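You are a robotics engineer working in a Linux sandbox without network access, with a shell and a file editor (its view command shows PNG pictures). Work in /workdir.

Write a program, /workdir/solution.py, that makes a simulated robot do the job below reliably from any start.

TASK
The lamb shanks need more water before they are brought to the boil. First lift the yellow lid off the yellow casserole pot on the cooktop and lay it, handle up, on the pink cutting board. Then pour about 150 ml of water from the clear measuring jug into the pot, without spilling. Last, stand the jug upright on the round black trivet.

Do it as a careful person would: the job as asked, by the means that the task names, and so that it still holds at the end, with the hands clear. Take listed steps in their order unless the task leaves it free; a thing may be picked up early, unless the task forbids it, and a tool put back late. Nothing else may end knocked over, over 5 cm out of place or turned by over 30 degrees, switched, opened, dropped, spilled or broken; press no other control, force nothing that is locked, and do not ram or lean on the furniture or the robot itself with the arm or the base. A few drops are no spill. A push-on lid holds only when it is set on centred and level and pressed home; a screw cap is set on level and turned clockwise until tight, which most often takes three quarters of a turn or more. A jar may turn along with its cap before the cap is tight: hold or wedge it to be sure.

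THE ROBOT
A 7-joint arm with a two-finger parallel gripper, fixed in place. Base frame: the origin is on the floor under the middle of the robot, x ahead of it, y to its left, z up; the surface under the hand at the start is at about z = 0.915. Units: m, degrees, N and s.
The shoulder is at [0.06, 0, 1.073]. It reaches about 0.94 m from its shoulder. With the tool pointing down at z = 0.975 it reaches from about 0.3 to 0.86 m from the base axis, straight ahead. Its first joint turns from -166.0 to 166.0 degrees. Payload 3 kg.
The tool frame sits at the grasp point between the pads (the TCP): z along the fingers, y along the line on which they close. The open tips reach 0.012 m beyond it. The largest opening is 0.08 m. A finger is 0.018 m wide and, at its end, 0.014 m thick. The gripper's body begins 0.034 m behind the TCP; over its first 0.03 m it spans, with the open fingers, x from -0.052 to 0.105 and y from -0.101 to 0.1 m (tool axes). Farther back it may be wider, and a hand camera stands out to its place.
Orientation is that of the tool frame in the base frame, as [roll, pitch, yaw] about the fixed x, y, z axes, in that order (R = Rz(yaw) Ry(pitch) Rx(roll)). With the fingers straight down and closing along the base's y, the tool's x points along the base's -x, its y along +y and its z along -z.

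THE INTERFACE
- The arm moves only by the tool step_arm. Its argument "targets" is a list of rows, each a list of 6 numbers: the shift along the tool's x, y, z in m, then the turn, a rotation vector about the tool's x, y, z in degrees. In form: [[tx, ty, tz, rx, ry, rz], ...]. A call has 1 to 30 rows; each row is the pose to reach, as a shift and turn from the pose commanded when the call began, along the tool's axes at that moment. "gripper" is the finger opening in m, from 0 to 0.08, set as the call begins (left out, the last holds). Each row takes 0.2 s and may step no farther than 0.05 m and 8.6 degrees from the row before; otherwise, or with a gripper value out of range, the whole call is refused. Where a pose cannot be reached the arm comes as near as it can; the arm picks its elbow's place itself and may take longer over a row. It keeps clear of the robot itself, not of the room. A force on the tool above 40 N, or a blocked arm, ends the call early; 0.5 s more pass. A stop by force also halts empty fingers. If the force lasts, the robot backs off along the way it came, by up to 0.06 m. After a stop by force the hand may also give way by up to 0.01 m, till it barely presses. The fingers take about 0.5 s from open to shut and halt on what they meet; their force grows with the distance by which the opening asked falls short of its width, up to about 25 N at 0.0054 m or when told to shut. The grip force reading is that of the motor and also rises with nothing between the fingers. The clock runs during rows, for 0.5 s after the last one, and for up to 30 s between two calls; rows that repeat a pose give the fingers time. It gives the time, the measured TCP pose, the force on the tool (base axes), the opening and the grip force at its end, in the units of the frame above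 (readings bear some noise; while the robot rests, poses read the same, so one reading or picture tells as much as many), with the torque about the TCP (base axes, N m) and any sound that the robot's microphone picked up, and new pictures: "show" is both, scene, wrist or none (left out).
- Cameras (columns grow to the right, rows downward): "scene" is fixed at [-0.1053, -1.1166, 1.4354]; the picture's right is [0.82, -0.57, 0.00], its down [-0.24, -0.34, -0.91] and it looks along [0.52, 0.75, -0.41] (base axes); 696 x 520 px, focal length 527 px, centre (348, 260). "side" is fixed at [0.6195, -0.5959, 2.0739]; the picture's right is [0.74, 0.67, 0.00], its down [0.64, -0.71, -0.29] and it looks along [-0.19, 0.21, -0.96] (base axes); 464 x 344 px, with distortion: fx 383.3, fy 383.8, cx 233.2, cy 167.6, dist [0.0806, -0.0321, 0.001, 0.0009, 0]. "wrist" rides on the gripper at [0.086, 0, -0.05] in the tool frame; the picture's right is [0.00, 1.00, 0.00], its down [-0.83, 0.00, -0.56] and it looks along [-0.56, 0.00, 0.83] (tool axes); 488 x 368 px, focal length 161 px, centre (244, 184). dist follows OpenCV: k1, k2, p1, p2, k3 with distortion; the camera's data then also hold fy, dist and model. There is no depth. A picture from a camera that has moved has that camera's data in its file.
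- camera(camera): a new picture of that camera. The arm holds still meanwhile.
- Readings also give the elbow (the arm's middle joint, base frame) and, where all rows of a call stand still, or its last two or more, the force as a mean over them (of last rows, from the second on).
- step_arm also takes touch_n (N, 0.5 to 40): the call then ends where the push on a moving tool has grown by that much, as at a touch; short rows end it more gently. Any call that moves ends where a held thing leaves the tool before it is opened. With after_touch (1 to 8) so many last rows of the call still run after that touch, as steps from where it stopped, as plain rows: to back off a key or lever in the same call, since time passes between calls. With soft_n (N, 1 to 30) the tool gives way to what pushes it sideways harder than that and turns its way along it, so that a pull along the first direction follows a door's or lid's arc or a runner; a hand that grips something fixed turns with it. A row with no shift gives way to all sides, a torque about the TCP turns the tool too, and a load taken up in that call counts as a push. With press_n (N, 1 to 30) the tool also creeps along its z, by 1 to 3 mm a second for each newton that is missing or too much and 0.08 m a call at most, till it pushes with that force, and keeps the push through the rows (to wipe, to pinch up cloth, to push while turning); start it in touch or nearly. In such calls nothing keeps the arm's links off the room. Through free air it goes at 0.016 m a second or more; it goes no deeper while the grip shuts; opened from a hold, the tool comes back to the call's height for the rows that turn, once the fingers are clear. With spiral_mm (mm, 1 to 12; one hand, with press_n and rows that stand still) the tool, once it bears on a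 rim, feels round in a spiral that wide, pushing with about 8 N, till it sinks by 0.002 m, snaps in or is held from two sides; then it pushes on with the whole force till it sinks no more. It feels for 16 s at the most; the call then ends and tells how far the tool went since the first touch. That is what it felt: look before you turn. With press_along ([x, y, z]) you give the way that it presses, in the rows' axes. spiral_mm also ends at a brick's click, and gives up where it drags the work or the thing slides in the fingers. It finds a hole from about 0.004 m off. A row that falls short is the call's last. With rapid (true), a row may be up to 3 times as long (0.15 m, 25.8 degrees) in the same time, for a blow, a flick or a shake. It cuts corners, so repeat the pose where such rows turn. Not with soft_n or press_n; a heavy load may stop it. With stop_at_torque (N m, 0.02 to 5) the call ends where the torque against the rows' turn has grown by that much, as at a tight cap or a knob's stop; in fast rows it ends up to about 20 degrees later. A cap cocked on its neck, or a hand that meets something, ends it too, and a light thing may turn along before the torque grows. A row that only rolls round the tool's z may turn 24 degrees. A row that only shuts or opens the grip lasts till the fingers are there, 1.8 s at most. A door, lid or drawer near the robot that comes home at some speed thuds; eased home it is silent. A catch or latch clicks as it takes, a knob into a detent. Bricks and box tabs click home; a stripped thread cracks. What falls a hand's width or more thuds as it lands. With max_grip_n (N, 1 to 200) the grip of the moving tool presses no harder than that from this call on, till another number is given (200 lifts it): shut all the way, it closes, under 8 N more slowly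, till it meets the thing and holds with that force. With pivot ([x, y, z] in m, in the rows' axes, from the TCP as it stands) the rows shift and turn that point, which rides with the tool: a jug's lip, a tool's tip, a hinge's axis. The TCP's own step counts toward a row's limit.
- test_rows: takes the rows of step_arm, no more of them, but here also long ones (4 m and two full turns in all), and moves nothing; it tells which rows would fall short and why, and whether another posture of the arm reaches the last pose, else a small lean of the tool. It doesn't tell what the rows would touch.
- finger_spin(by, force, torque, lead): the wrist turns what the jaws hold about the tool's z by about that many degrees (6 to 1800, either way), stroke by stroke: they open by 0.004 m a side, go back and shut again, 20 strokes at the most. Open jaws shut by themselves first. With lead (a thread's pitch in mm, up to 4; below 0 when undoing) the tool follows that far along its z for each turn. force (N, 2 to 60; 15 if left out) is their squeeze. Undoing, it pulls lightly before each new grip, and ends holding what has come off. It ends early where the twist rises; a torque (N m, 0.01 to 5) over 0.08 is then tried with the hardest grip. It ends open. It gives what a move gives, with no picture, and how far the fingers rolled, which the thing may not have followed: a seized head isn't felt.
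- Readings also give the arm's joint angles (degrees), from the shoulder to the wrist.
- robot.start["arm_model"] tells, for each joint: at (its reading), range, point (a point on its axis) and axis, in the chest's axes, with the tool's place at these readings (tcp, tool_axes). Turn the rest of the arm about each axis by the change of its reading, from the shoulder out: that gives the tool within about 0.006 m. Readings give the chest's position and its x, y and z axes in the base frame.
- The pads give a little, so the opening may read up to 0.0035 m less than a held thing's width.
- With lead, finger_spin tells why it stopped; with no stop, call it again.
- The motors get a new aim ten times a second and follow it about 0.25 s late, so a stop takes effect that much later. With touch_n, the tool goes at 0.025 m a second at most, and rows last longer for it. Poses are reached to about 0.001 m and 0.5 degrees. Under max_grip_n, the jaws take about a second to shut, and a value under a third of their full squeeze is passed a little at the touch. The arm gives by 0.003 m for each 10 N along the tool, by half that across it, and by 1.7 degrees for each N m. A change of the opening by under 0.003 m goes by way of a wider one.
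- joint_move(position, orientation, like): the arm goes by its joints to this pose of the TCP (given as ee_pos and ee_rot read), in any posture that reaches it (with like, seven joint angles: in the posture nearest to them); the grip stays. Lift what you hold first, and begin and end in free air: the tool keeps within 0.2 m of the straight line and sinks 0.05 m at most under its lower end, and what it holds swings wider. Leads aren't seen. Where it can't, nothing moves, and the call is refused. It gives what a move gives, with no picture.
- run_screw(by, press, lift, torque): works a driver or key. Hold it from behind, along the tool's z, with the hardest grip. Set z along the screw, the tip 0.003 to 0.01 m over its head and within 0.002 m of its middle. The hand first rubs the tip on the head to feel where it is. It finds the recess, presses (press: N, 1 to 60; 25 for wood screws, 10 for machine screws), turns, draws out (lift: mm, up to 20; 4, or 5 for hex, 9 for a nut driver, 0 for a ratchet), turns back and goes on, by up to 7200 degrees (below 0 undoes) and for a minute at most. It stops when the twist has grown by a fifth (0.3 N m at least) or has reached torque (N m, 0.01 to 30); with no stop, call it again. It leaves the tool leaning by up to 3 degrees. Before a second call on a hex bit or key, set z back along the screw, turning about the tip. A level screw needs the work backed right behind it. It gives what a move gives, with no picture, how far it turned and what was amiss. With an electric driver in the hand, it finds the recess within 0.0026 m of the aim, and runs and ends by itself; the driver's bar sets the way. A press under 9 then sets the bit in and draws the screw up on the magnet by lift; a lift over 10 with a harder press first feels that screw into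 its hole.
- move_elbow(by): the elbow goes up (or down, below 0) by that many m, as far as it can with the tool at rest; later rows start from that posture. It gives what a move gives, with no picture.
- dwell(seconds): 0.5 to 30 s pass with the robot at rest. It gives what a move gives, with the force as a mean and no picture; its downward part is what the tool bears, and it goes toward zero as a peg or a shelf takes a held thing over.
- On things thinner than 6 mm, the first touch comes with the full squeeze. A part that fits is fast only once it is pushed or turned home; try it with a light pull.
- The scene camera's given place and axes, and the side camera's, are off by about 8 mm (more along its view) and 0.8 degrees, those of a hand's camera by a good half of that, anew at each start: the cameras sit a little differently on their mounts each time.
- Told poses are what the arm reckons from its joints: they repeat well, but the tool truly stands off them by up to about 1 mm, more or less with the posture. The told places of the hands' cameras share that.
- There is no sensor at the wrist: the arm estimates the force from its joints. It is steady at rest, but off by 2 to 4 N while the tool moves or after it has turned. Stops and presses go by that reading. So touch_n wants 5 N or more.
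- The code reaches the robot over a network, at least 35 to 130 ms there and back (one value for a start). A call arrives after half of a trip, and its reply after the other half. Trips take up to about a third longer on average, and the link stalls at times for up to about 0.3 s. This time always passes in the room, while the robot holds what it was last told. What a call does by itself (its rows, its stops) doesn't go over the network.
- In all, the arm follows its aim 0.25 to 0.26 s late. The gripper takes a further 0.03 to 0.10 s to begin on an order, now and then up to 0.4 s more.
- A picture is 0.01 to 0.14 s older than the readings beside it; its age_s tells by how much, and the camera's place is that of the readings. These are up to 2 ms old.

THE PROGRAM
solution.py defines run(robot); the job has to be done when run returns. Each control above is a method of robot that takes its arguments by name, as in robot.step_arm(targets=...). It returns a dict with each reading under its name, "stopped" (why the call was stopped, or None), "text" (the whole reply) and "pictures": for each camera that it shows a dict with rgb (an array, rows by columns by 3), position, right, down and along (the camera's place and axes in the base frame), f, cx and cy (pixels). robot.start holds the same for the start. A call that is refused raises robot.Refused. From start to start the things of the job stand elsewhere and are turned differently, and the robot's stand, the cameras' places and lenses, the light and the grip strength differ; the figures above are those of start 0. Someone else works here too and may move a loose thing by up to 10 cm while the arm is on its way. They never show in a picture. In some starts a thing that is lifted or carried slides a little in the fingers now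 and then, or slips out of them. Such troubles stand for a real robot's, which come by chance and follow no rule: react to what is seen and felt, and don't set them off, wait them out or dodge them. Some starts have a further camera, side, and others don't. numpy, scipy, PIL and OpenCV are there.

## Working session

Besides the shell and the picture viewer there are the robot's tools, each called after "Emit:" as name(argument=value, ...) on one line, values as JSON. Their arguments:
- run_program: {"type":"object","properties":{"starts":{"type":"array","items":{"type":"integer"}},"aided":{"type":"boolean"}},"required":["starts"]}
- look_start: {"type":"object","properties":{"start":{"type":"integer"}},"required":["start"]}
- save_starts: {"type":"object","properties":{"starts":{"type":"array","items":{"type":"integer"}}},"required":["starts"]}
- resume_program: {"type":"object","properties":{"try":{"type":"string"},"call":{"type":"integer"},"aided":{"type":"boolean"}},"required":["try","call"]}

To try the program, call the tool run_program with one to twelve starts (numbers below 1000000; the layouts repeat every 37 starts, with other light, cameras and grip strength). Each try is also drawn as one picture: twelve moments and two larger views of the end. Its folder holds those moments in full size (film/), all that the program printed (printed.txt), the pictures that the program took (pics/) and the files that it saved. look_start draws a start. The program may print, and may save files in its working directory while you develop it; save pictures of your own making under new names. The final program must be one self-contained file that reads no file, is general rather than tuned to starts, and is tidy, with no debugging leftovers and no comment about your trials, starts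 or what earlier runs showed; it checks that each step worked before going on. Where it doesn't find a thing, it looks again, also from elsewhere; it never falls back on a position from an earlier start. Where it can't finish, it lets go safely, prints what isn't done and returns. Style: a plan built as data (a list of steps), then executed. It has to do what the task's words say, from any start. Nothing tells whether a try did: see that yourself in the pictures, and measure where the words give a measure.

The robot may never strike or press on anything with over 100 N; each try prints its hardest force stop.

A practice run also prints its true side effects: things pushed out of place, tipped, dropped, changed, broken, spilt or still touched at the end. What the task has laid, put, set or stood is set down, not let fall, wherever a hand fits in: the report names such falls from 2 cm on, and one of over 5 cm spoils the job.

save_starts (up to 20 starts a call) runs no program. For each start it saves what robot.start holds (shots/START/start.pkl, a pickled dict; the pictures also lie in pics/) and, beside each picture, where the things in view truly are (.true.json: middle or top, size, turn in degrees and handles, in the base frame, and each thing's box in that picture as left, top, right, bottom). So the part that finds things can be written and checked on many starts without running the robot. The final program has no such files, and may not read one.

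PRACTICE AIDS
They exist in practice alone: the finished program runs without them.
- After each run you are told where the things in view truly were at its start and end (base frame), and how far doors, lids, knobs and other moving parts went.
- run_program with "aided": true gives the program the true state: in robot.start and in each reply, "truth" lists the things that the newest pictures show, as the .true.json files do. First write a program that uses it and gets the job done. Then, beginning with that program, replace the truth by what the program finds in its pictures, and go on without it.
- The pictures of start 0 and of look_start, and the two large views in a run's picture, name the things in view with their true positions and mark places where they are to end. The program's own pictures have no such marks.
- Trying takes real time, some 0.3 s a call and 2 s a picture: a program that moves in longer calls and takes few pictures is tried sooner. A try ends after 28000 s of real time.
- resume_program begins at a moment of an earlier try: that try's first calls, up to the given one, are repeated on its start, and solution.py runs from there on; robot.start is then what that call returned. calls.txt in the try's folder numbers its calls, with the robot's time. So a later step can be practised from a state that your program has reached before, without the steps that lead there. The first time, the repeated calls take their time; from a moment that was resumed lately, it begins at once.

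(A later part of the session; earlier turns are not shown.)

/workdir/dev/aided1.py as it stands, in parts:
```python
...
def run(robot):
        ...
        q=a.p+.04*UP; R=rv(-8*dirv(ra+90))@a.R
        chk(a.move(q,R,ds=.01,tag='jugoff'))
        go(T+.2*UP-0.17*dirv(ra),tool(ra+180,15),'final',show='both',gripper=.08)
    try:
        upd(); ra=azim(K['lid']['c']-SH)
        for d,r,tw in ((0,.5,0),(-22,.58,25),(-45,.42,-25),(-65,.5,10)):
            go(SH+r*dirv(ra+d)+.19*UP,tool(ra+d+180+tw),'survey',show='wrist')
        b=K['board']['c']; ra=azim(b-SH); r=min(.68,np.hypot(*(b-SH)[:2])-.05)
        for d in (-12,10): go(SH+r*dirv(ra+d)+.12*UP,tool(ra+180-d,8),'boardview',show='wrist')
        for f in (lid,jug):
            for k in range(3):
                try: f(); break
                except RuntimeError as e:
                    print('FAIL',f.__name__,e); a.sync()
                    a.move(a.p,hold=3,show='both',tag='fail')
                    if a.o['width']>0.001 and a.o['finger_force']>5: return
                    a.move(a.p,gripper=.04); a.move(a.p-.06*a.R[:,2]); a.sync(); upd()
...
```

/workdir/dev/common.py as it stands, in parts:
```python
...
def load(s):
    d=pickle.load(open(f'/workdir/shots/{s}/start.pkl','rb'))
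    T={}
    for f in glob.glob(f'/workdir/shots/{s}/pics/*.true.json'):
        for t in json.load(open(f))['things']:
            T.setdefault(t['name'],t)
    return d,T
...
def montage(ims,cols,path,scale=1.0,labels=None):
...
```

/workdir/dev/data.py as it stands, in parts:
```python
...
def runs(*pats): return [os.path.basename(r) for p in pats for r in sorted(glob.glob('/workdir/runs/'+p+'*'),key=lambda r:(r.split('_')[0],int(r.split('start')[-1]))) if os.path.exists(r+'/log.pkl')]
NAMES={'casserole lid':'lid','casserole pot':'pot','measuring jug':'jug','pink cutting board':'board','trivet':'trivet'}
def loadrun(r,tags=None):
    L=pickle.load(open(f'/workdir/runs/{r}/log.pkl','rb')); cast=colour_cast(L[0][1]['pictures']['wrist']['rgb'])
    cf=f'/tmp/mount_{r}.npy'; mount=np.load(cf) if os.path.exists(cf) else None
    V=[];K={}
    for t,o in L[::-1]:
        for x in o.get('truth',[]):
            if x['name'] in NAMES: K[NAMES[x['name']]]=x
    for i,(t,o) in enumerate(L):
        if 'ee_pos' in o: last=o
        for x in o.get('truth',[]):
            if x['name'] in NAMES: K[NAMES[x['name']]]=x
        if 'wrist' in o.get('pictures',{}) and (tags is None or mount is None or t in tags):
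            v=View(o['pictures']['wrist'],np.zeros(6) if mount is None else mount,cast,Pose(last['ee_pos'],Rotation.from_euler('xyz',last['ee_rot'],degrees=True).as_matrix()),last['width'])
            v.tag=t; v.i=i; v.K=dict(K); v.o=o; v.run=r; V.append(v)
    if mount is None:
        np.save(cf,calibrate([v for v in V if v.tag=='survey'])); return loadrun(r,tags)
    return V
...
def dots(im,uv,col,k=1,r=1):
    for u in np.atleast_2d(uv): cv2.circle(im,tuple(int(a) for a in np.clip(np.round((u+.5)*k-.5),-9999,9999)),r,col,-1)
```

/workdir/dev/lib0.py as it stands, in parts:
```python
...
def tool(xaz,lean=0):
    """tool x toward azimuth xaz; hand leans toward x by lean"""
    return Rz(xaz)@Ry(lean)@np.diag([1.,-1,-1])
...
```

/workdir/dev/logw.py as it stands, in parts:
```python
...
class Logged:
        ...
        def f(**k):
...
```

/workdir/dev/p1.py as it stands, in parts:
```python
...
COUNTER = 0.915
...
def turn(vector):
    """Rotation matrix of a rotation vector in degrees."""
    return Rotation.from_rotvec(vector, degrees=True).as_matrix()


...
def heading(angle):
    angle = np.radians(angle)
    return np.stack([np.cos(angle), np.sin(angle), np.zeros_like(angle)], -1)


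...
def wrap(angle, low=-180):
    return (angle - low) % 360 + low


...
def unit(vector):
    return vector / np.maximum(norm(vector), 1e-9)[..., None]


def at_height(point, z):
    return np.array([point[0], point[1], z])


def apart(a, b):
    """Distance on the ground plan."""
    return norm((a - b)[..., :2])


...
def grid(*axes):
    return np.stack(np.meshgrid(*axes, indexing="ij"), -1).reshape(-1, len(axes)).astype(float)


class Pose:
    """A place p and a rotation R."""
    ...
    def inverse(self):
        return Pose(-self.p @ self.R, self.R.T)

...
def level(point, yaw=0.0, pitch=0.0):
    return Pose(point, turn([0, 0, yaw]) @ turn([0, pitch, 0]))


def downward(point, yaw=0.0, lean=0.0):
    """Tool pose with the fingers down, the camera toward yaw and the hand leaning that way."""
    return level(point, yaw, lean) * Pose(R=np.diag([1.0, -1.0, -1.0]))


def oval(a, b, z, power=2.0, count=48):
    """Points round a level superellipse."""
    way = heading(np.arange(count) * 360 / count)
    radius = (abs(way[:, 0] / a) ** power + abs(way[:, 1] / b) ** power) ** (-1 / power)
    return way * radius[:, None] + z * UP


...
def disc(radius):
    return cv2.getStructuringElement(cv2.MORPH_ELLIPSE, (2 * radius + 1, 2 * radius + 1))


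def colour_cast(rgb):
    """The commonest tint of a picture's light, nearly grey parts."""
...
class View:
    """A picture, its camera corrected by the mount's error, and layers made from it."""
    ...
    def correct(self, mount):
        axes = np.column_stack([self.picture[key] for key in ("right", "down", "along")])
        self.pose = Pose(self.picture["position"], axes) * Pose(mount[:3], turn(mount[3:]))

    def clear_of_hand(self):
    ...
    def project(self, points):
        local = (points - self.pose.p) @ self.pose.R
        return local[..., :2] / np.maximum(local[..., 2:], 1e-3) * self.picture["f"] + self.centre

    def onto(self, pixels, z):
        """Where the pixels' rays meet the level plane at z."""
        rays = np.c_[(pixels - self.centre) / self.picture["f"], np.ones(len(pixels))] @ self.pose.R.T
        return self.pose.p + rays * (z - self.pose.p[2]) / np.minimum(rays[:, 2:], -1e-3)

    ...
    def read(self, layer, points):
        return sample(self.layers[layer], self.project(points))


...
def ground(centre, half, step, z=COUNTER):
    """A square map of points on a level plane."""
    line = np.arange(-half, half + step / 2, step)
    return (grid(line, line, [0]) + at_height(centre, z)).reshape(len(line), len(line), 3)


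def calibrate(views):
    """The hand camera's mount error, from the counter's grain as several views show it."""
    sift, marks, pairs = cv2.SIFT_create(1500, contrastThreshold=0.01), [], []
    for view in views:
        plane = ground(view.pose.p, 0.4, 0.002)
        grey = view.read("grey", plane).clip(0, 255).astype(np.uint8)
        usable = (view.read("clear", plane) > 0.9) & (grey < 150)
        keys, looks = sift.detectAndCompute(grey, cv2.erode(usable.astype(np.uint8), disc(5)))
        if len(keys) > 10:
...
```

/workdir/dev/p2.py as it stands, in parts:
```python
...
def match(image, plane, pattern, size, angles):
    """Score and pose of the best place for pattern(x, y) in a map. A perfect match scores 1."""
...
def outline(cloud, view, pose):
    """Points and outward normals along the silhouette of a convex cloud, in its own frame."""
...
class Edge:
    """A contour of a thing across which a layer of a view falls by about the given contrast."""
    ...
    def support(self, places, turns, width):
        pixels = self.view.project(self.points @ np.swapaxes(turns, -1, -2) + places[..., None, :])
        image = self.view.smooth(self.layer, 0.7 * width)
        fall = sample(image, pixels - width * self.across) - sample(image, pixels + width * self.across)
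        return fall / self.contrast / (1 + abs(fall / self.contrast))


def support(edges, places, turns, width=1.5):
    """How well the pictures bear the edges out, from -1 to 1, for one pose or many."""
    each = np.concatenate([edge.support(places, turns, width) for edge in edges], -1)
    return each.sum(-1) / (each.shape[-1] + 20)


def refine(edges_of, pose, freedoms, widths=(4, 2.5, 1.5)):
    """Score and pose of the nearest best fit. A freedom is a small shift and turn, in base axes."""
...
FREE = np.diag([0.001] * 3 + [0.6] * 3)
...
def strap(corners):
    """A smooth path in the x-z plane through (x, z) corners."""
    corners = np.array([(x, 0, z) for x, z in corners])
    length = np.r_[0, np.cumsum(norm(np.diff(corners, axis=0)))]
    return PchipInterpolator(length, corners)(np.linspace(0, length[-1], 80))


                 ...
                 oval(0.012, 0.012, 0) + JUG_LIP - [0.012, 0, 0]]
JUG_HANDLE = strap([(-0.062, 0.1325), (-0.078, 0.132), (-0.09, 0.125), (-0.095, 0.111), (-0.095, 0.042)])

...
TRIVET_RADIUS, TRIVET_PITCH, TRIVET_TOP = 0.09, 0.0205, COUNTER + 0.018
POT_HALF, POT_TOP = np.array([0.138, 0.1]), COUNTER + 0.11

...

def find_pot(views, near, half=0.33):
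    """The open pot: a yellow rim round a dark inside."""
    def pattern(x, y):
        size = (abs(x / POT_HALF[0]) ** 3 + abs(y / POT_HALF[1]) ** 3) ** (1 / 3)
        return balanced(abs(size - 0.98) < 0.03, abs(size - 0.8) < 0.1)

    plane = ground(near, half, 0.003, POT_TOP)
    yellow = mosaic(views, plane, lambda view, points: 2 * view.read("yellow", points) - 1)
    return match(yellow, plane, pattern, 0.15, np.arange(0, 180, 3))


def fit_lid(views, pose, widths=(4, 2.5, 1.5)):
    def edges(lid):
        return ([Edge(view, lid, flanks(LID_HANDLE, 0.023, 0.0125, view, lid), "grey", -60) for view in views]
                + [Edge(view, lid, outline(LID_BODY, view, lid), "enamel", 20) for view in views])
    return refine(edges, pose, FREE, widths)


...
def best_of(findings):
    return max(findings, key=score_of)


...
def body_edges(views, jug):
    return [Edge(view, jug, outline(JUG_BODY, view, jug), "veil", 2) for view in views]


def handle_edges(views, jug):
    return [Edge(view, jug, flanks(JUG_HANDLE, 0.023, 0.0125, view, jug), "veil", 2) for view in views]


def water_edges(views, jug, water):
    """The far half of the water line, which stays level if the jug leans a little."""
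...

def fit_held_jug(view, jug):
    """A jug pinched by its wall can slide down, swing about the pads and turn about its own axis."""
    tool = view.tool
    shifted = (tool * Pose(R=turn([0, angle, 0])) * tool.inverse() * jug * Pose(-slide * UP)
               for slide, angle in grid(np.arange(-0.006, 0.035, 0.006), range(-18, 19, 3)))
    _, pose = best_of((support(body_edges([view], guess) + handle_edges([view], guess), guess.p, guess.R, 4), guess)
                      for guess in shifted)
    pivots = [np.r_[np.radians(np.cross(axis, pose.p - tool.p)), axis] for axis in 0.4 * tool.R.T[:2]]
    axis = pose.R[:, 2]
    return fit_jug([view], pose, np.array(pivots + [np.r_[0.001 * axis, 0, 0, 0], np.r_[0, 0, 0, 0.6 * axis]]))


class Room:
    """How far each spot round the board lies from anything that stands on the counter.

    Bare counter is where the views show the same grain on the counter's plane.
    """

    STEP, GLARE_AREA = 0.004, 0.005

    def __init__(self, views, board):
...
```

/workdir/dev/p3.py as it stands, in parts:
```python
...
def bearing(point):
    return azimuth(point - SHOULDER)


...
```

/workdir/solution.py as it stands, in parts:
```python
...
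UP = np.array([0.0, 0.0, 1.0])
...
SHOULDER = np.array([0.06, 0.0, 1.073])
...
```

View /tmp/m.png

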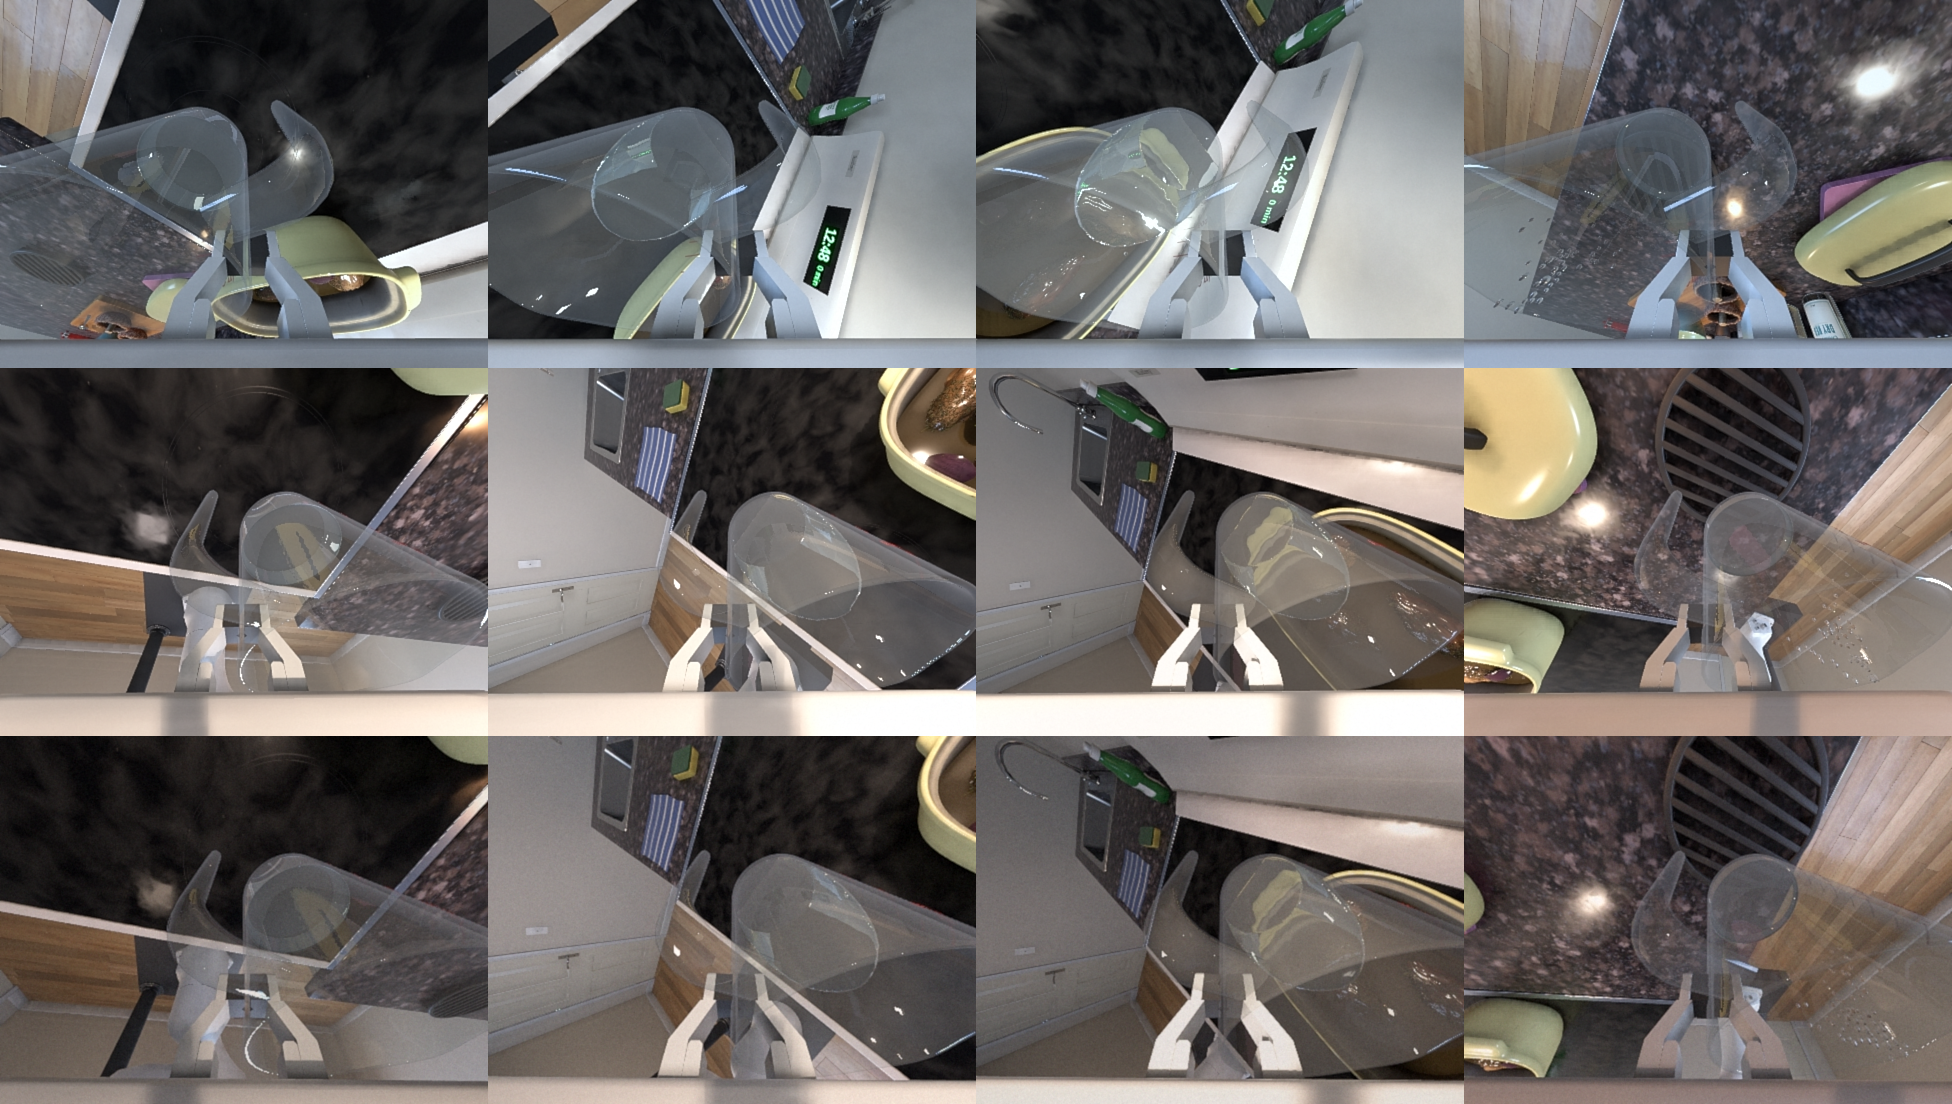

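```bash
cd /workdir/dev && cat >> data.py <<'E'
def loadscene(r):
    L=pickle.load(open(f'/workdir/runs/{r}/log.pkl','rb')); cast=colour_cast(L[0][1]['pictures']['scene']['rgb']); V=[];K={}
    for t,o in L[::-1]:
        for x in o.get('truth',[]):
            if x['name'] in NAMES: K[NAMES[x['name']]]=x
    for i,(t,o) in enumerate(L):
        for x in o.get('truth',[]):
            if x['name'] in NAMES: K[NAMES[x['name']]]=x
        if 'scene' in o.get('pictures',{}):
            v=View(o['pictures']['scene'],cast=cast); v.tag=t; v.i=i; v.K=dict(K); V.append(v)
    return V
def tc(t): return np.array(t.get('centre',t.get('top')))
E
cat > t17.py <<'E'
from data import *
def rep(V,f,k):
    o=[];p0=None
    for v in V:
        s,p=f([v],tc(v.K[k]),.3 if k!='trivet' else .22)
        if p0 is None: p0=p; o.append('%.2f (%.0f)'%(s,1000*apart(p.p,tc(v.K[k]))))
        else: o.append('%s %.2f %.0f/%.0f'%(v.tag[-4:],s,1000*apart(p.p,p0.p),wrap(2*(p.yaw-p0.yaw))/2))
    return k[0].upper()+' '+', '.join(o)
for r in runs('010','007'):
    V=loadscene(r); G=lambda *t:[v for v in V if v.tag in t]
    print(r,rep(G('start','lidlift','lidover','lidlow')[:4],find_board,'board'),'|',rep(G('jugview','stage','over')[:3],find_pot,'pot'),'|',rep(G('start','stage2','trivpre')[:3],find_trivet,'trivet'))
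E
python3 t17.py; cat > t16.py <<'E'
from data import *
ims=[]
for r in ('010_start9','010_start34','010_start5'):
    for v in [v for v in loadscene(r) if v.tag in ['lidover','stage','over','trivpre']][:4]: ims.append(v.picture['rgb'][60:460,60:660])
montage(ims,4,'/tmp/m.png',.8)
E
python3 t16.py
```

```text
010_start2 B 1.00 (43) | P 0.38 (18), tage 0.39 0/0, over 0.45 3/0 | T 0.55 (33), age2 0.51 5/0, vpre 0.52 5/-4
010_start3 B 0.78 (39), lift 0.00 19/15, over 0.48 3/0, dlow 0.00 351/81 | P 0.81 (27), view 0.81 0/0, view 0.81 0/0 | T 0.77 (30)
010_start4 B 1.00 (17), lift 1.00 0/0, over 0.90 6/0, dlow 0.07 7/3 | P 0.34 (18), tage 0.64 0/0, over 0.63 0/0 | T 0.86 (8), age2 0.86 0/0, vpre 0.70 4/0
010_start5 B 0.99 (23), lift 0.99 0/0, over 0.68 3/0, dlow 0.04 40/-81 | P 0.70 (37), tage 0.70 0/0, over 0.71 0/0 | T 0.86 (16), age2 0.87 0/0, vpre 0.74 0/0
010_start7 B 0.99 (28) | P 0.33 (283), tage 0.33 3/0, over 0.32 3/6 | T 0.84 (19), age2 0.84 0/0, vpre 0.73 0/0
010_start9 B 0.99 (7), lift 1.00 0/0, over 0.79 0/0, dlow -0.00 7/-3 | P 0.27 (7), tage 0.63 4/3, over 0.61 4/3 | T 0.88 (3), age2 0.88 0/0, vpre 0.74 0/0
010_start10 B 1.00 (12), lift 1.00 0/0, over 0.67 3/0, dlow 0.10 7/-3 | P 0.20 (277), tage 0.66 282/-15, over 0.34 283/-18 | T 0.84 (15), age2 0.84 0/0, vpre 0.46 4/0
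010_start14 B 0.99 (11), lift 0.99 0/0, over 0.99 0/0 | P  | T 0.82 (13)
010_start19 B 0.97 (12), lift 0.92 3/0, over 0.78 0/0, dlow 0.00 404/-57 | P 0.49 (20), view 0.51 0/0, tage 0.53 4/0 | T 0.83 (7)
010_start24 B 0.93 (31), lift 0.93 0/0, over 0.74 0/0, dlow -0.02 85/-63 | P 0.36 (55), tage 0.35 0/0, over 0.38 0/0 | T 0.85 (10), age2 0.85 0/0, vpre 0.67 0/0
010_start30 B 0.99 (8), lift 0.98 0/0, over 0.98 0/0 | P  | T 0.73 (8)
010_start34 B 0.99 (18), lift 0.99 0/0, over 0.47 7/0, dlow -0.00 439/-69 | P 0.20 (258), tage 0.82 272/75, over 0.59 274/72 | T 0.84 (15), age2 0.83 0/0, vpre 0.56 0/0
007_start1 B 0.92 (28), lift 0.94 0/0, over 0.47 3/0, dlow -0.02 15/60 | P 0.30 (47), tage 0.53 6/-3, over 0.52 6/-3 | T 0.79 (12), age2 0.80 0/0, vpre 0.77 0/0
007_start2 B 1.00 (43), lift 0.48 59/-90, over 0.96 11/3, dlow 0.13 11/0 | P  | T 0.55 (33)
007_start14 B 0.99 (11), lift 0.99 0/0, over 0.25 15/3, lift 0.69 7/3 | P  | T 0.82 (13)
007_start16 B 0.98 (18), lift 0.98 0/0, over 0.84 3/0, dlow -0.00 106/-51 | P 0.47 (11), tage 0.43 0/0, over 0.48 0/0 | T 0.84 (13), age2 0.84 0/0, vpre 0.77 0/0
```

View /tmp/m.png

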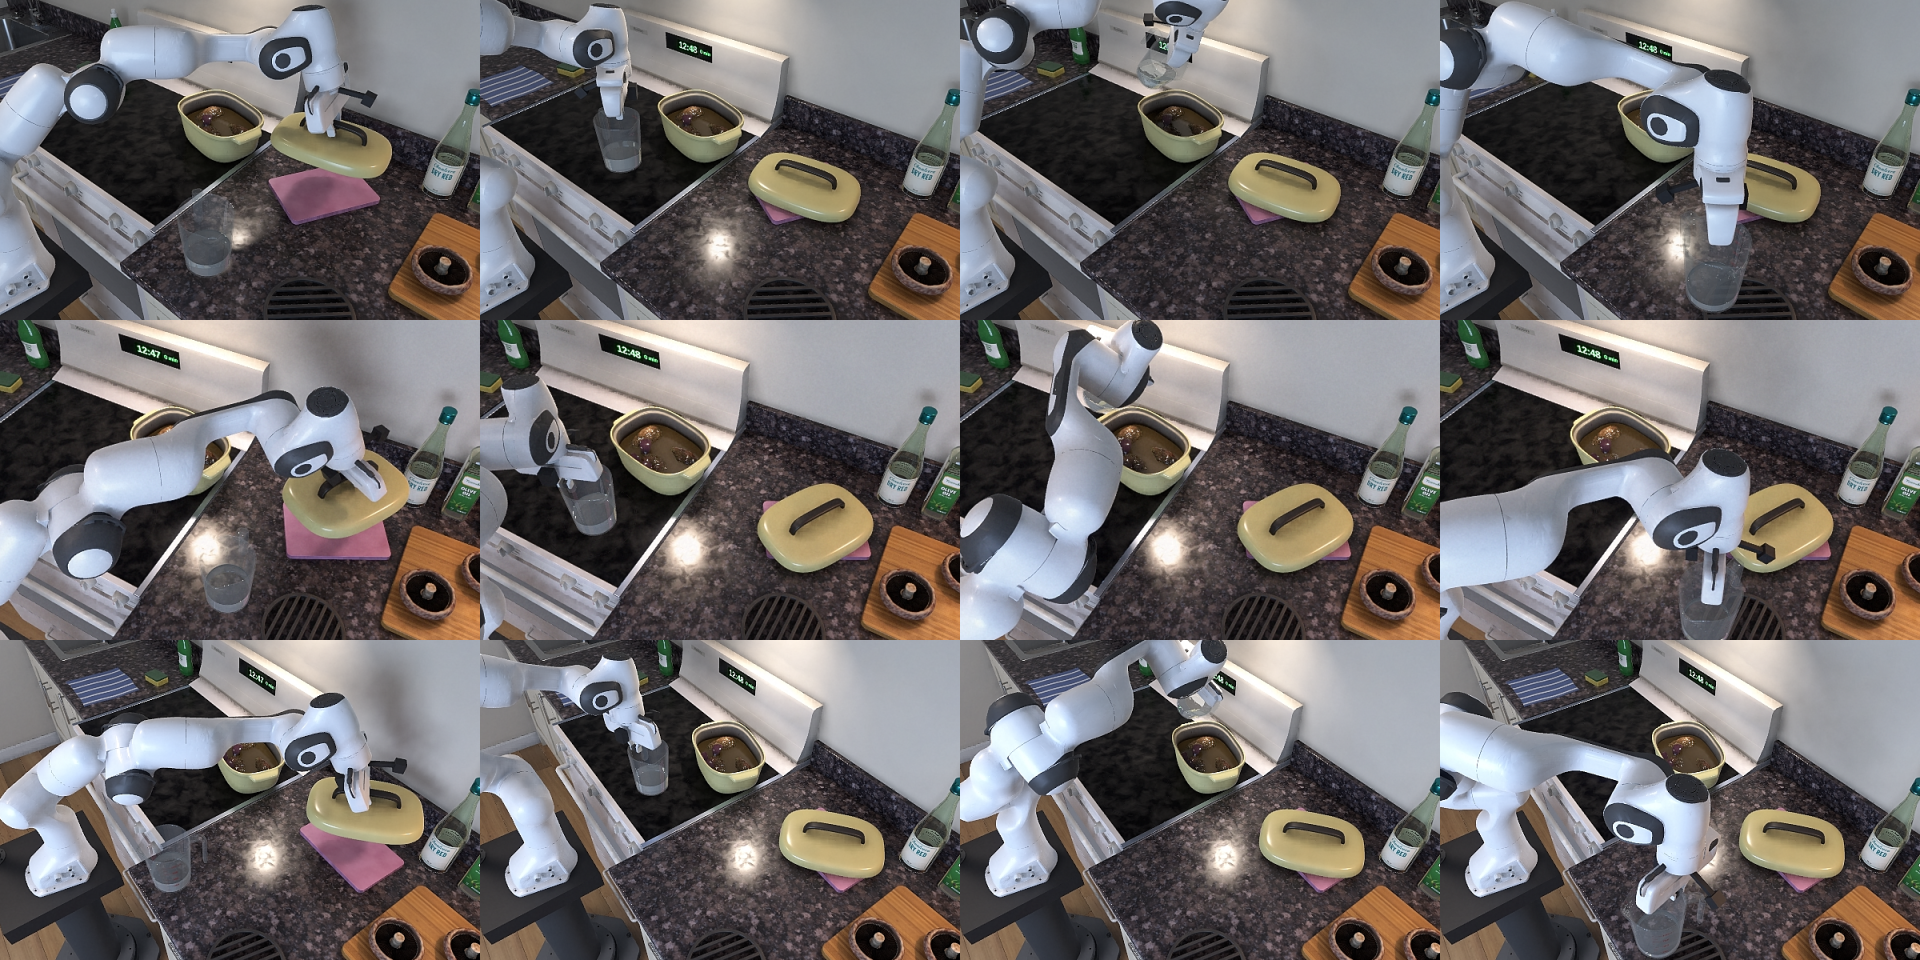

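```bash
cd /workdir/dev && python3 - <<'E'
s=open('p1.py').read()
i=s.index('def calibrate(views):')
s=s[:i]+'''def landmarks(view, centre):
    """Points of the counter's grain round a centre, and how each of them looks."""
    plane = ground(centre, 0.5, 0.002)
    grey = view.read("grey", plane).clip(0, 255).astype(np.uint8)
    usable = cv2.erode(np.uint8((view.read("clear", plane) > 0.9) & (grey < 150)), disc(5))
    keys, looks = cv2.SIFT_create(2000, contrastThreshold=0.01).detectAndCompute(grey, usable)
    return np.array([plane[0, 0] + 0.002 * np.array([k.pt[1] - 0.25, k.pt[0] - 0.25, 0]) for k in keys]), looks


def calibrate(views, centre, settled=()):
    """Corrects one camera's views so that they agree on the counter's grain. Gives its mount's error."""
    marks, pairs = [(view, *landmarks(view, centre)) for view in (*views, *settled)], []
    for (one, here, looks), (other, there, other_looks) in combinations(marks, 2):
        if one in views and min(len(here), len(there)) > 10:
            matches = cv2.BFMatcher(cv2.NORM_L2, True).match(looks, other_looks)
            a, b, unlike = np.array([(m.queryIdx, m.trainIdx, m.distance) for m in matches], int).T
            good = (unlike < 200) & (apart(here[a], there[b]) < (0.03 if other in views else 0.08))
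            if good.sum() > 8:
                pairs.append((one, one.project(here[a[good]]), other, other.project(there[b[good]])))

    def misfit(mount):
        for view in views:
            view.correct(mount)
        gaps = [(one.project(other.onto(b, COUNTER)) - a).ravel() for one, a, other, b in pairs]
        return np.concatenate(gaps + [mount / spread])

    spread = np.array([0.005] * 3 + [0.5] * 3)
    mount = least_squares(misfit, np.zeros(6), loss="soft_l1", f_scale=0.5, x_scale=spread).x
    for view in views:
        view.correct(mount)
        view.layers["clear"] = view.clear_of_hand()
    calibrate.n = sum(len(p[1]) for p in pairs)
    return mount


'''
open('p1.py','w').write(s)
s=open('p2.py').read()
i=s.index('def find_pot('); j=s.index('def fit_lid(')
s=s[:i]+'''def find_pot(views, near, half=0.15):
    """Tries the pot's outline at many places and turns, then fits the best of them."""
    def edges(pot):
        return [Edge(view, pot, outline(POT_BODY, view, pot), "enamel", 20) for view in views]

    def best_place(pot):
        scores = support(edges(pot), places, pot.R, 4)
        return scores.max(), Pose(places[scores.argmax()], pot.R)

    places = ground(near, half, 0.008).reshape(-1, 3)
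    _, pose = best_of(best_place(level(at_height(near, COUNTER), yaw)) for yaw in range(0, 180, 10))
    return refine(edges, pose, FREE[[0, 1, 5]])


'''+s[j:]
s=s.replace('''POT_HALF, POT_TOP = np.array([0.138, 0.1]), COUNTER + 0.11''','''POT_HEIGHT = 0.11
POT_BODY = np.r_[oval(0.138, 0.101, POT_HEIGHT, 3), oval(0.115, 0.078, 0.01, 3)]''')
s=s.replace('''JUG_HANDLE = strap([(-0.062, 0.1325), (-0.078, 0.132), (-0.09, 0.125), (-0.095, 0.111), (-0.095, 0.042)])''','''JUG_HANDLE = strap([(-0.062, 0.133), (-0.078, 0.1317), (-0.09, 0.125), (-0.0944, 0.111),
                    (-0.0946, 0.08), (-0.0933, 0.034)])''')
open('p2.py','w').write(s)
s=open('data.py').read()
s=s.replace("calibrate([v for v in V if v.tag=='survey'])","calibrate([v for v in V if v.tag=='survey'][:6],np.mean([v.pose.p for v in V if v.tag=='survey'],0))")
open('data.py','w').write(s)
E
cat > t17.py <<'E'
from data import *
def rep(V,f,k):
    o=[]
    for v in V:
        s,p=f([v],tc(v.K[k])+.08*heading(np.random.rand()*360))
        o.append('%s %.2f %.0f/%.0f'%(v.tag[-4:],s,1000*apart(p.p,tc(v.K[k])),wrap(2*(p.yaw-v.K[k]['yaw']))/2))
    return k[0].upper()+' '+', '.join(o)
ims=[]
for r in runs('010','007'):
    V=loadscene(r); G=lambda *t:[v for v in V if v.tag in t]
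    S=loadrun(r,['survey','boardview']); c=np.mean([v.pose.p for v in S[1:]],0); t=time.time(); m0=calibrate(S,c); m=calibrate(V[:1],c,S); t=time.time()-t
    for v in V: v.correct(m)
    print(r[4:],calibrate.n,'%.0fs'%t,rep(G('start','lidover')[:2],find_board,'board'),'|',rep(G('jugview','stage','over')[:3],find_pot,'pot'),'|',rep(G('start','trivpre')[:2],find_trivet,'trivet'))
    for v in G('stage')[:1]:
        p=level(at_height(tc(v.K['pot']),COUNTER),v.K['pot']['yaw']); im=cv2.resize(v.picture['rgb'],None,fx=2,fy=2); dots(im,v.project(p(outline(POT_BODY,v,p)[0])),(255,0,0),2); u=(2*v.project(p.p)).astype(int); ims.append(im[max(0,u[1]-200):u[1]+100,u[0]-180:u[0]+180])
montage(ims[:8],4,'/tmp/m.png')
E
python3 t17.py
```

```text
start2 485 1s B tart 0.99 7/1 | P view 0.31 54/-18, tage 0.32 53/-19, over 0.18 94/-66 | T tart 0.71 2/1, vpre 0.58 3/1
start3 1096 1s B tart 0.80 11/-2, over 0.50 11/-2 | P view 0.19 24/22, view 0.19 24/22, view 0.15 36/-36 | T tart 0.79 3/2
start4 967 1s B tart 0.99 1/0, over 0.89 3/0 | P view 0.20 1/9, tage 0.30 6/5, over 0.29 6/5 | T tart 0.86 3/1, vpre 0.70 3/1
start5 524 1s B tart 0.99 2/1, over 0.69 8/1 | P view 0.33 5/4, tage 0.34 5/4, over 0.33 5/4 | T tart 0.86 1/1, vpre 0.73 2/1
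start7 277 1s B tart 0.99 3/-1 | P view 0.25 8/14, tage 0.31 57/-13, over 0.29 56/-13 | T tart 0.85 4/0, vpre 0.74 2/0
start9 713 1s B tart 0.99 2/0, over 0.78 1/0 | P view 0.19 6/-4, tage 0.31 7/4, over 0.29 8/5 | T tart 0.90 2/0, vpre 0.75 2/0
start10 1011 1s B tart 1.00 3/1, over 0.68 7/1 | P view 0.09 74/56, tage 0.25 3/3, over 0.20 7/-3 | T tart 0.85 1/1, vpre 0.48 47/1
start14 822 1s B tart 0.99 3/2, over 0.99 1/2 | P  | T tart 0.83 2/-1
start19 825 1s B tart 0.98 2/1, over 0.79 2/1 | P view 0.18 15/7, view 0.20 13/7, tage 0.20 4/-1 | T tart 0.83 2/-2
start24 394 1s B tart 0.99 2/0, over 0.80 3/0 | P view 0.23 10/9, tage 0.24 10/8, over 0.23 8/8 | T tart 0.84 0/1, vpre 0.69 2/1
start30 959 1s B tart 0.98 1/-1, over 0.98 3/-1 | P  | T tart 0.73 2/1
start34 804 1s B tart 0.99 1/1, over 0.47 8/1 | P view 0.03 189/-3, tage 0.30 4/3, over 0.23 4/-1 | T tart 0.86 1/2, vpre 0.53 2/-2
start1 505 1s B tart 0.98 4/1, over 0.51 7/1 | P view 0.21 9/-2, tage 0.31 9/5, over 0.29 9/5 | T tart 0.78 4/1, vpre 0.80 4/1
start2 403 1s B tart 0.99 2/1, over 0.94 8/4 | P  | T tart 0.67 1/1
start14 520 1s B tart 0.99 3/-1, over 0.25 22/2 | P  | T tart 0.81 2/-1
start16 231 1s B tart 0.99 7/-1, over 0.85 8/-1 | P view 0.24 8/6, tage 0.24 8/7, over 0.25 6/8 | T tart 0.79 5/-2, vpre 0.72 4/2
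```

View /tmp/m.png

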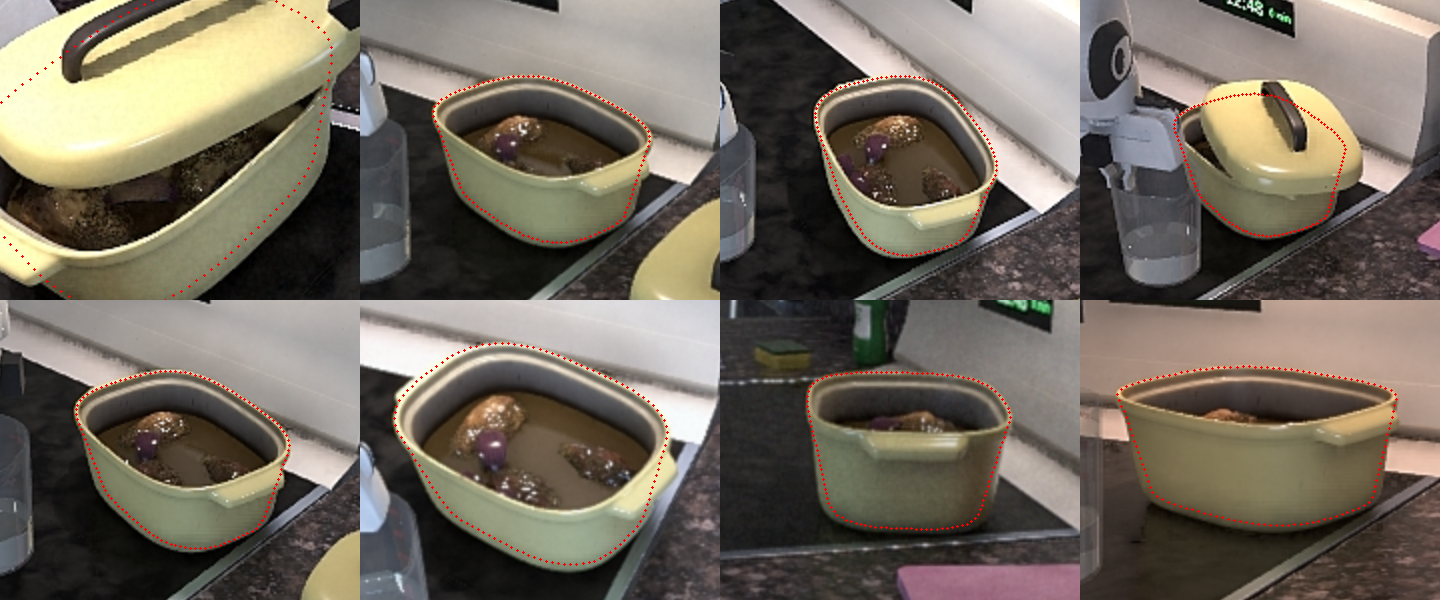

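```bash
cd /workdir/dev && cat > g4.py <<'E'
from data import *
D=[]
for r in ['010_start%d'%i for i in (4,5,9,10,24,34)]+['007_start1','007_start16']:
    V=loadscene(r); S=loadrun(r,['survey','boardview']); c=np.mean([v.pose.p for v in S[1:]],0); calibrate(S,c); m=calibrate(V[:1],c,S)
    v=[v for v in V if v.tag=='stage'][0]; v.correct(m); D.append((v,level(at_height(tc(v.K['pot']),COUNTER),v.K['pot']['yaw'])))
def f(x):
    x=x/1000; B=np.r_[oval(x[0],x[1],.11,x[5]*100),oval(x[2],x[3],x[4],x[5]*100)]
    return -100*np.mean([support([Edge(v,p,outline(B,v,p),'enamel',20)],p.p,p.R,2.5) for v,p in D])
r=minimize(f,[138,101,121,85,5,30],method='Powell'); print(r.x,r.fun,f(np.array([138,101,115,78,10,30])))
def g(x,L,c):
    x=x/1000; B=oval(x[0],x[1],.11,3,96)
    return -100*np.mean([support([Edge(v,p,(B,unit(B*[1,1,0])),L,c)],p.p,p.R,2.5) for v,p in D])
for L,c in (('enamel',-20),('grey',-40)):
    r=minimize(g,[128,91],args=(L,c),method='Powell'); print(L,r.x,r.fun)
E
python3 g4.py; cat > t18.py <<'E'
from data import *
for r in ['010_start%d'%i for i in (5,9,10,24,34,4,7,2)]+['007_start1','007_start16']:
    V=loadrun(r,['juggrip','juglift','stage','stage2','trivpre']); v=V[0]
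    side=1 if v.tool.inverse()(v.K['jug']['centre'])[1]<0 else -1
    g=180-32*side; G=Pose(0.0572*heading(g)+0.1235*UP,turn(4*heading(g+90)))*downward((0,0,0),g+90*side); o=[]
    for v in V:
        W=.0437 if v.tag in('juggrip','juglift','stage') else .024
        def sc(s,a):
            j=v.tool*level([0,0,s],0,a)*G.inverse(); return support(body_edges([v],j)+handle_edges([v],j)+2*water_edges([v],j,W),j.p,j.R,2.5)
        t=(v.tool.inverse()(v.K['jug']['centre'])-G.inverse()([-.0155,0,.0725]))[2]
        b=best_of((sc(s,0),s) for s in np.arange(-.006,.04,.002))
        c=best_of((sc(s,a),s,a) for s in np.arange(-.006,.04,.002) for a in range(-10,11,2))
        o.append('%s T%.0f: %.2f %.0f; %.2f %.0f %d'%(v.tag[-4:],t*1000,b[0],b[1]*1000,c[0],c[1]*1000,c[2]))
    print(r[4:],' | '.join(o))
E
python3 t18.py
```

```text
[146.964 107.019 117.189  86.958   9.664  27.795] -38.464897 -29.875242
enamel [128.176  91.906] -27.923021
grey [130.712  94.554] -37.29745
start5 grip T-1: 0.50 0; 0.53 0 2 | lift T0: 0.37 0; 0.39 0 2 | tage T1: 0.44 4; 0.50 4 2 | age2 T0: 0.58 2; 0.58 2 0 | vpre T1: 0.47 0; 0.47 0 0
start9 grip T3: 0.51 2; 0.51 2 0 | lift T3: 0.53 2; 0.53 2 0 | tage T4: 0.59 2; 0.59 2 0 | age2 T3: 0.50 2; 0.50 2 0 | vpre T4: 0.45 0; 0.45 0 0
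start10 grip T1: 0.42 0; 0.43 -2 -2 | lift T1: 0.40 0; 0.40 0 0 | tage T1: 0.44 2; 0.48 0 2 | age2 T0: 0.56 -2; 0.56 -2 0 | vpre T0: 0.53 0; 0.53 0 0
start24 grip T1: 0.43 4; 0.43 4 0 | lift T19: 0.50 20; 0.50 20 0 | tage T29: 0.30 36; 0.31 38 -2 | age2 T31: 0.27 28; 0.40 26 -6 | vpre T31: 0.18 30; 0.32 38 -10
start34 grip T-1: 0.46 0; 0.49 0 -2 | lift T-1: 0.50 -2; 0.50 -2 0 | tage T-1: 0.46 0; 0.46 0 0 | age2 T-1: 0.60 -2; 0.63 -2 -2 | vpre T-1: 0.48 -2; 0.50 -2 -2
start4 grip T-2: 0.61 -2; 0.61 -2 0 | lift T-2: 0.61 -2; 0.61 -2 0 | tage T-2: 0.43 0; 0.43 0 0 | age2 T-2: 0.57 0; 0.57 0 0 | vpre T-2: 0.58 -4; 0.58 -4 0
start7 grip T-1: 0.51 -2; 0.51 -2 0 | lift T-1: 0.47 -2; 0.47 -2 0 | tage T-0: 0.49 -6; 0.51 -4 -2 | age2 T-1: 0.44 -2; 0.44 -2 -2 | vpre T-0: 0.46 -2; 0.46 -2 0
start2 grip T1: 0.45 -2; 0.45 -2 0 | lift T1: 0.33 0; 0.33 2 -2 | tage T2: 0.55 -4; 0.55 -4 0 | age2 T2: 0.16 -6; 0.55 -4 -8 | vpre T1: 0.27 2; 0.38 -2 -6
start1 grip T-4: 0.49 -6; 0.49 -6 0 | lift T-4: 0.55 -6; 0.55 -6 0 | tage T-3: 0.46 -6; 0.46 -6 0 | age2 T-4: 0.56 -6; 0.56 -6 0 | vpre T-4: 0.54 -4; 0.54 -4 0
start16 grip T2: 0.53 0; 0.53 0 0 | lift T2: 0.54 0; 0.54 0 0 | tage T2: 0.50 2; 0.50 2 0 | age2 T2: 0.60 0; 0.60 0 0 | vpre T2: 0.60 2; 0.60 2 0
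```

```bash
cd /workdir/dev
python3 - <<'E'
s=open('p2.py').read()
s=s.replace('''POT_BODY = np.r_[oval(0.138, 0.101, POT_HEIGHT, 3), oval(0.115, 0.078, 0.01, 3)]''','''POT_BODY = np.r_[oval(0.142, 0.104, POT_HEIGHT, 3), oval(0.119, 0.086, 0.008, 3)]
POT_MOUTH = oval(0.13, 0.094, POT_HEIGHT, 3, 96)''')
s=s.replace('''        return [Edge(view, pot, outline(POT_BODY, view, pot), "enamel", 20) for view in views]
''','''        return ([Edge(view, pot, outline(POT_BODY, view, pot), "enamel", 20) for view in views]
                + [Edge(view, pot, (POT_MOUTH, unit(POT_MOUTH * [1, 1, 0])), "grey", -40) for view in views])
''')
i=s.index('def fit_held_jug('); j=s.index('class Room')
s=s[:i]+'''def find_slip(view, grip, water):
    """Score, slide along the fingers and swing about the pads of the jug in the hand."""
    def score(slide, angle):
        jug = view.tool * level(slide * UP, 0, angle) * grip.inverse()
        edges = body_edges([view], jug) + handle_edges([view], jug) + 2 * water_edges([view], jug, water)
        return support(edges, jug.p, jug.R, 2.5)

    return best_of((score(*slip), *slip) for slip in grid(np.arange(-0.006, 0.036, 0.002), range(-12, 13, 2)))


'''+s[j:]
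open('p2.py','w').write(s)
E
python3 t17.py | cut -d'|' -f2; cat > t19.py <<'E'
from data import *
from common import load
for s in range(37):
    d,T=load(s)
    try: pot,b,j,t=[tc(T[k]) for k in ('casserole pot','pink cutting board','measuring jug','trivet')]
    except KeyError as e: print(s,e); continue
    st=pot-.26*heading(bearing(pot))
    def clr(a,c):
        P=[SHOULDER+(apart(a,SHOULDER)*(1-u)+u*apart(c,SHOULDER))*heading(bearing(a)*(1-u)+u*bearing(c)) for u in np.linspace(0,1,40)]
        return apart(np.array(P),b).min(),apart(np.array(P),pot).min()
    print(s,' '.join('%s %.2f/%.0f'%(n,apart(p,SHOULDER),bearing(p)) for n,p in zip('PBJT',(pot,b,j,t))),'| J-B %.2f path %.2f %.2f | T-B %.2f path %.2f %.2f'%(apart(j,b),*clr(j,st),apart(t,b),*clr(t,st)))
E
python3 t19.py
```

```text
 P view 0.13 142/-61, tage 0.18 7/-1, over 0.18 6/1 
 P view 0.34 4/-1, view 0.34 4/-1, view 0.35 4/-1 
 P view 0.26 1/1, tage 0.46 2/1, over 0.45 1/1 
 P view 0.47 2/0, tage 0.47 2/0, over 0.46 2/1 
 P view 0.14 210/-42, tage 0.18 46/-36, over 0.21 47/-40 
 P view 0.21 3/0, tage 0.46 3/1, over 0.44 3/1 
 P view 0.09 263/34, tage 0.45 1/1, over 0.26 4/-0 
 P  
 P view 0.32 1/1, view 0.32 1/1, tage 0.32 1/1 
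 P view 0.36 2/0, tage 0.35 2/0, over 0.36 1/0 
 P  
 P view 0.11 218/58, tage 0.47 1/1, over 0.36 1/-0 
 P view 0.22 16/-15, tage 0.44 4/0, over 0.42 4/-0 
 P  
 P  
 P view 0.37 1/2, tage 0.36 2/1, over 0.38 1/2 
0 P 0.62/-11 B 0.70/-34 J 0.44/-55 T 0.82/-73 | J-B 0.33 path 0.30 0.25 | T-B 0.52 path 0.14 0.20
1 P 0.67/-10 B 0.75/-43 J 0.56/-55 T 0.88/-72 | J-B 0.24 path 0.22 0.25 | T-B 0.43 path 0.08 0.21
2 P 0.81/28 B 0.83/-1 J 0.32/17 T 0.34/-23 | J-B 0.53 path 0.44 0.26 | T-B 0.54 path 0.38 0.26
3 P 0.70/60 B 0.82/28 J 0.41/24 T 0.49/-9 | J-B 0.41 path 0.40 0.26 | T-B 0.52 path 0.35 0.26
4 P 0.67/-10 B 0.78/-35 J 0.50/-55 T 0.69/-69 | J-B 0.35 path 0.31 0.25 | T-B 0.44 path 0.23 0.23
5 P 0.62/-11 B 0.85/-40 J 0.41/-60 T 0.69/-73 | J-B 0.49 path 0.46 0.26 | T-B 0.46 path 0.31 0.22
6 P 0.62/-11 B 0.83/-38 J 0.52/-55 T 0.76/-72 | J-B 0.37 path 0.36 0.24 | T-B 0.47 path 0.26 0.21
7 P 0.70/60 B 0.85/32 J 0.53/14 T 0.60/-15 | J-B 0.38 path 0.35 0.25 | T-B 0.61 path 0.34 0.25
8 P 0.61/-6 B 0.78/-36 J 0.36/-56 T 0.69/-72 | J-B 0.46 path 0.42 0.26 | T-B 0.47 path 0.25 0.23
9 P 0.63/-15 B 0.81/-42 J 0.50/-61 T 0.75/-70 | J-B 0.37 path 0.34 0.25 | T-B 0.39 path 0.22 0.21
10 P 0.62/-11 B 0.81/-45 J 0.44/-51 T 0.76/-72 | J-B 0.37 path 0.37 0.25 | T-B 0.36 path 0.20 0.21
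11 P 0.61/-6 B 0.70/-35 J 0.52/-57 T 0.72/-71 | J-B 0.29 path 0.24 0.24 | T-B 0.44 path 0.16 0.22
12 P 0.62/-11 B 0.75/-38 J 0.42/-56 T 0.76/-68 | J-B 0.37 path 0.35 0.26 | T-B 0.39 path 0.17 0.21
13 P 0.61/-6 B 0.78/-32 J 0.51/-64 T 0.73/-69 | J-B 0.44 path 0.34 0.25 | T-B 0.48 path 0.24 0.22
14 P 0.73/82 B 0.87/56 J 0.56/56 T 0.79/30 | J-B 0.31 path 0.31 0.25 | T-B 0.39 path 0.22 0.23
15 P 0.66/-6 B 0.76/-35 J 0.42/-59 T 0.73/-62 | J-B 0.41 path 0.35 0.26 | T-B 0.35 path 0.16 0.22
16 P 0.62/-11 B 0.90/-38 J 0.45/-47 T 0.83/-72 | J-B 0.46 path 0.46 0.25 | T-B 0.51 path 0.28 0.20
17 P 0.61/-6 B 0.68/-44 J 0.37/-61 T 0.59/-70 | J-B 0.35 path 0.32 0.26 | T-B 0.30 path 0.17 0.24
18 P 0.63/-15 B 0.89/-37 J 0.52/-50 T 0.69/-73 | J-B 0.40 path 0.40 0.23 | T-B 0.53 path 0.36 0.22
19 P 0.62/-11 B 0.76/-38 J 0.45/-65 T 0.64/-71 | J-B 0.41 path 0.35 0.26 | T-B 0.41 path 0.25 0.23
20 P 0.76/62 B 0.68/31 J 0.42/29 T 0.60/-6 | J-B 0.26 path 0.24 0.26 | T-B 0.41 path 0.13 0.26
21 P 0.62/-11 B 0.83/-38 J 0.65/-50 T 0.83/-74 | J-B 0.24 path 0.24 0.20 | T-B 0.52 path 0.24 0.20
22 P 0.62/-11 B 0.84/-37 J 0.62/-56 T 0.73/-73 | J-B 0.33 path 0.30 0.22 | T-B 0.50 path 0.29 0.22
23 P 0.61/-6 B 0.72/-38 J 0.53/-52 T 0.69/-72 | J-B 0.24 path 0.23 0.24 | T-B 0.40 path 0.18 0.22
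24 P 0.62/-11 B 0.81/-44 J 0.52/-53 T 0.80/-71 | J-B 0.30 path 0.30 0.24 | T-B 0.37 path 0.18 0.20
25 P 0.62/-11 B 0.70/-38 J 0.45/-61 T 0.64/-72 | J-B 0.33 path 0.28 0.25 | T-B 0.40 path 0.20 0.23
26 P 0.62/-11 B 0.68/-43 J 0.44/-59 T 0.84/-77 | J-B 0.28 path 0.26 0.26 | T-B 0.47 path 0.07 0.21
27 P 0.70/60 B 0.75/26 J 0.40/37 T 0.52/-9 | J-B 0.36 path 0.36 0.26 | T-B 0.43 path 0.27 0.26
28 P 0.72/90 B 0.80/56 J 0.39/50 T 0.71/24 | J-B 0.42 path 0.39 0.26 | T-B 0.43 path 0.20 0.24
29 P 0.63/-15 B 0.82/-44 J 0.58/-54 T 0.78/-73 | J-B 0.27 path 0.27 0.23 | T-B 0.41 path 0.22 0.21
30 P 0.83/65 B 0.79/31 J 0.46/53 T 0.50/4 | J-B 0.41 path 0.41 0.26 | T-B 0.41 path 0.26 0.26
31 P 0.62/-11 B 0.80/-44 J 0.45/-57 T 0.63/-72 | J-B 0.37 path 0.36 0.25 | T-B 0.38 path 0.27 0.23
32 P 0.63/-15 B 0.81/-37 J 0.44/-58 T 0.73/-61 | J-B 0.43 path 0.40 0.26 | T-B 0.33 path 0.23 0.20
33 P 0.62/-11 B 0.68/-43 J 0.39/-63 T 0.69/-72 | J-B 0.34 path 0.30 0.26 | T-B 0.35 path 0.13 0.22
34 P 0.66/-6 B 0.84/-39 J 0.53/-44 T 0.66/-57 | J-B 0.31 path 0.31 0.24 | T-B 0.29 path 0.25 0.23
35 P 0.61/-6 B 0.77/-40 J 0.45/-48 T 0.69/-74 | J-B 0.32 path 0.32 0.25 | T-B 0.43 path 0.22 0.23
36 P 0.63/-15 B 0.75/-48 J 0.50/-66 T 0.70/-75 | J-B 0.31 path 0.29 0.25 | T-B 0.34 path 0.18 0.22
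```

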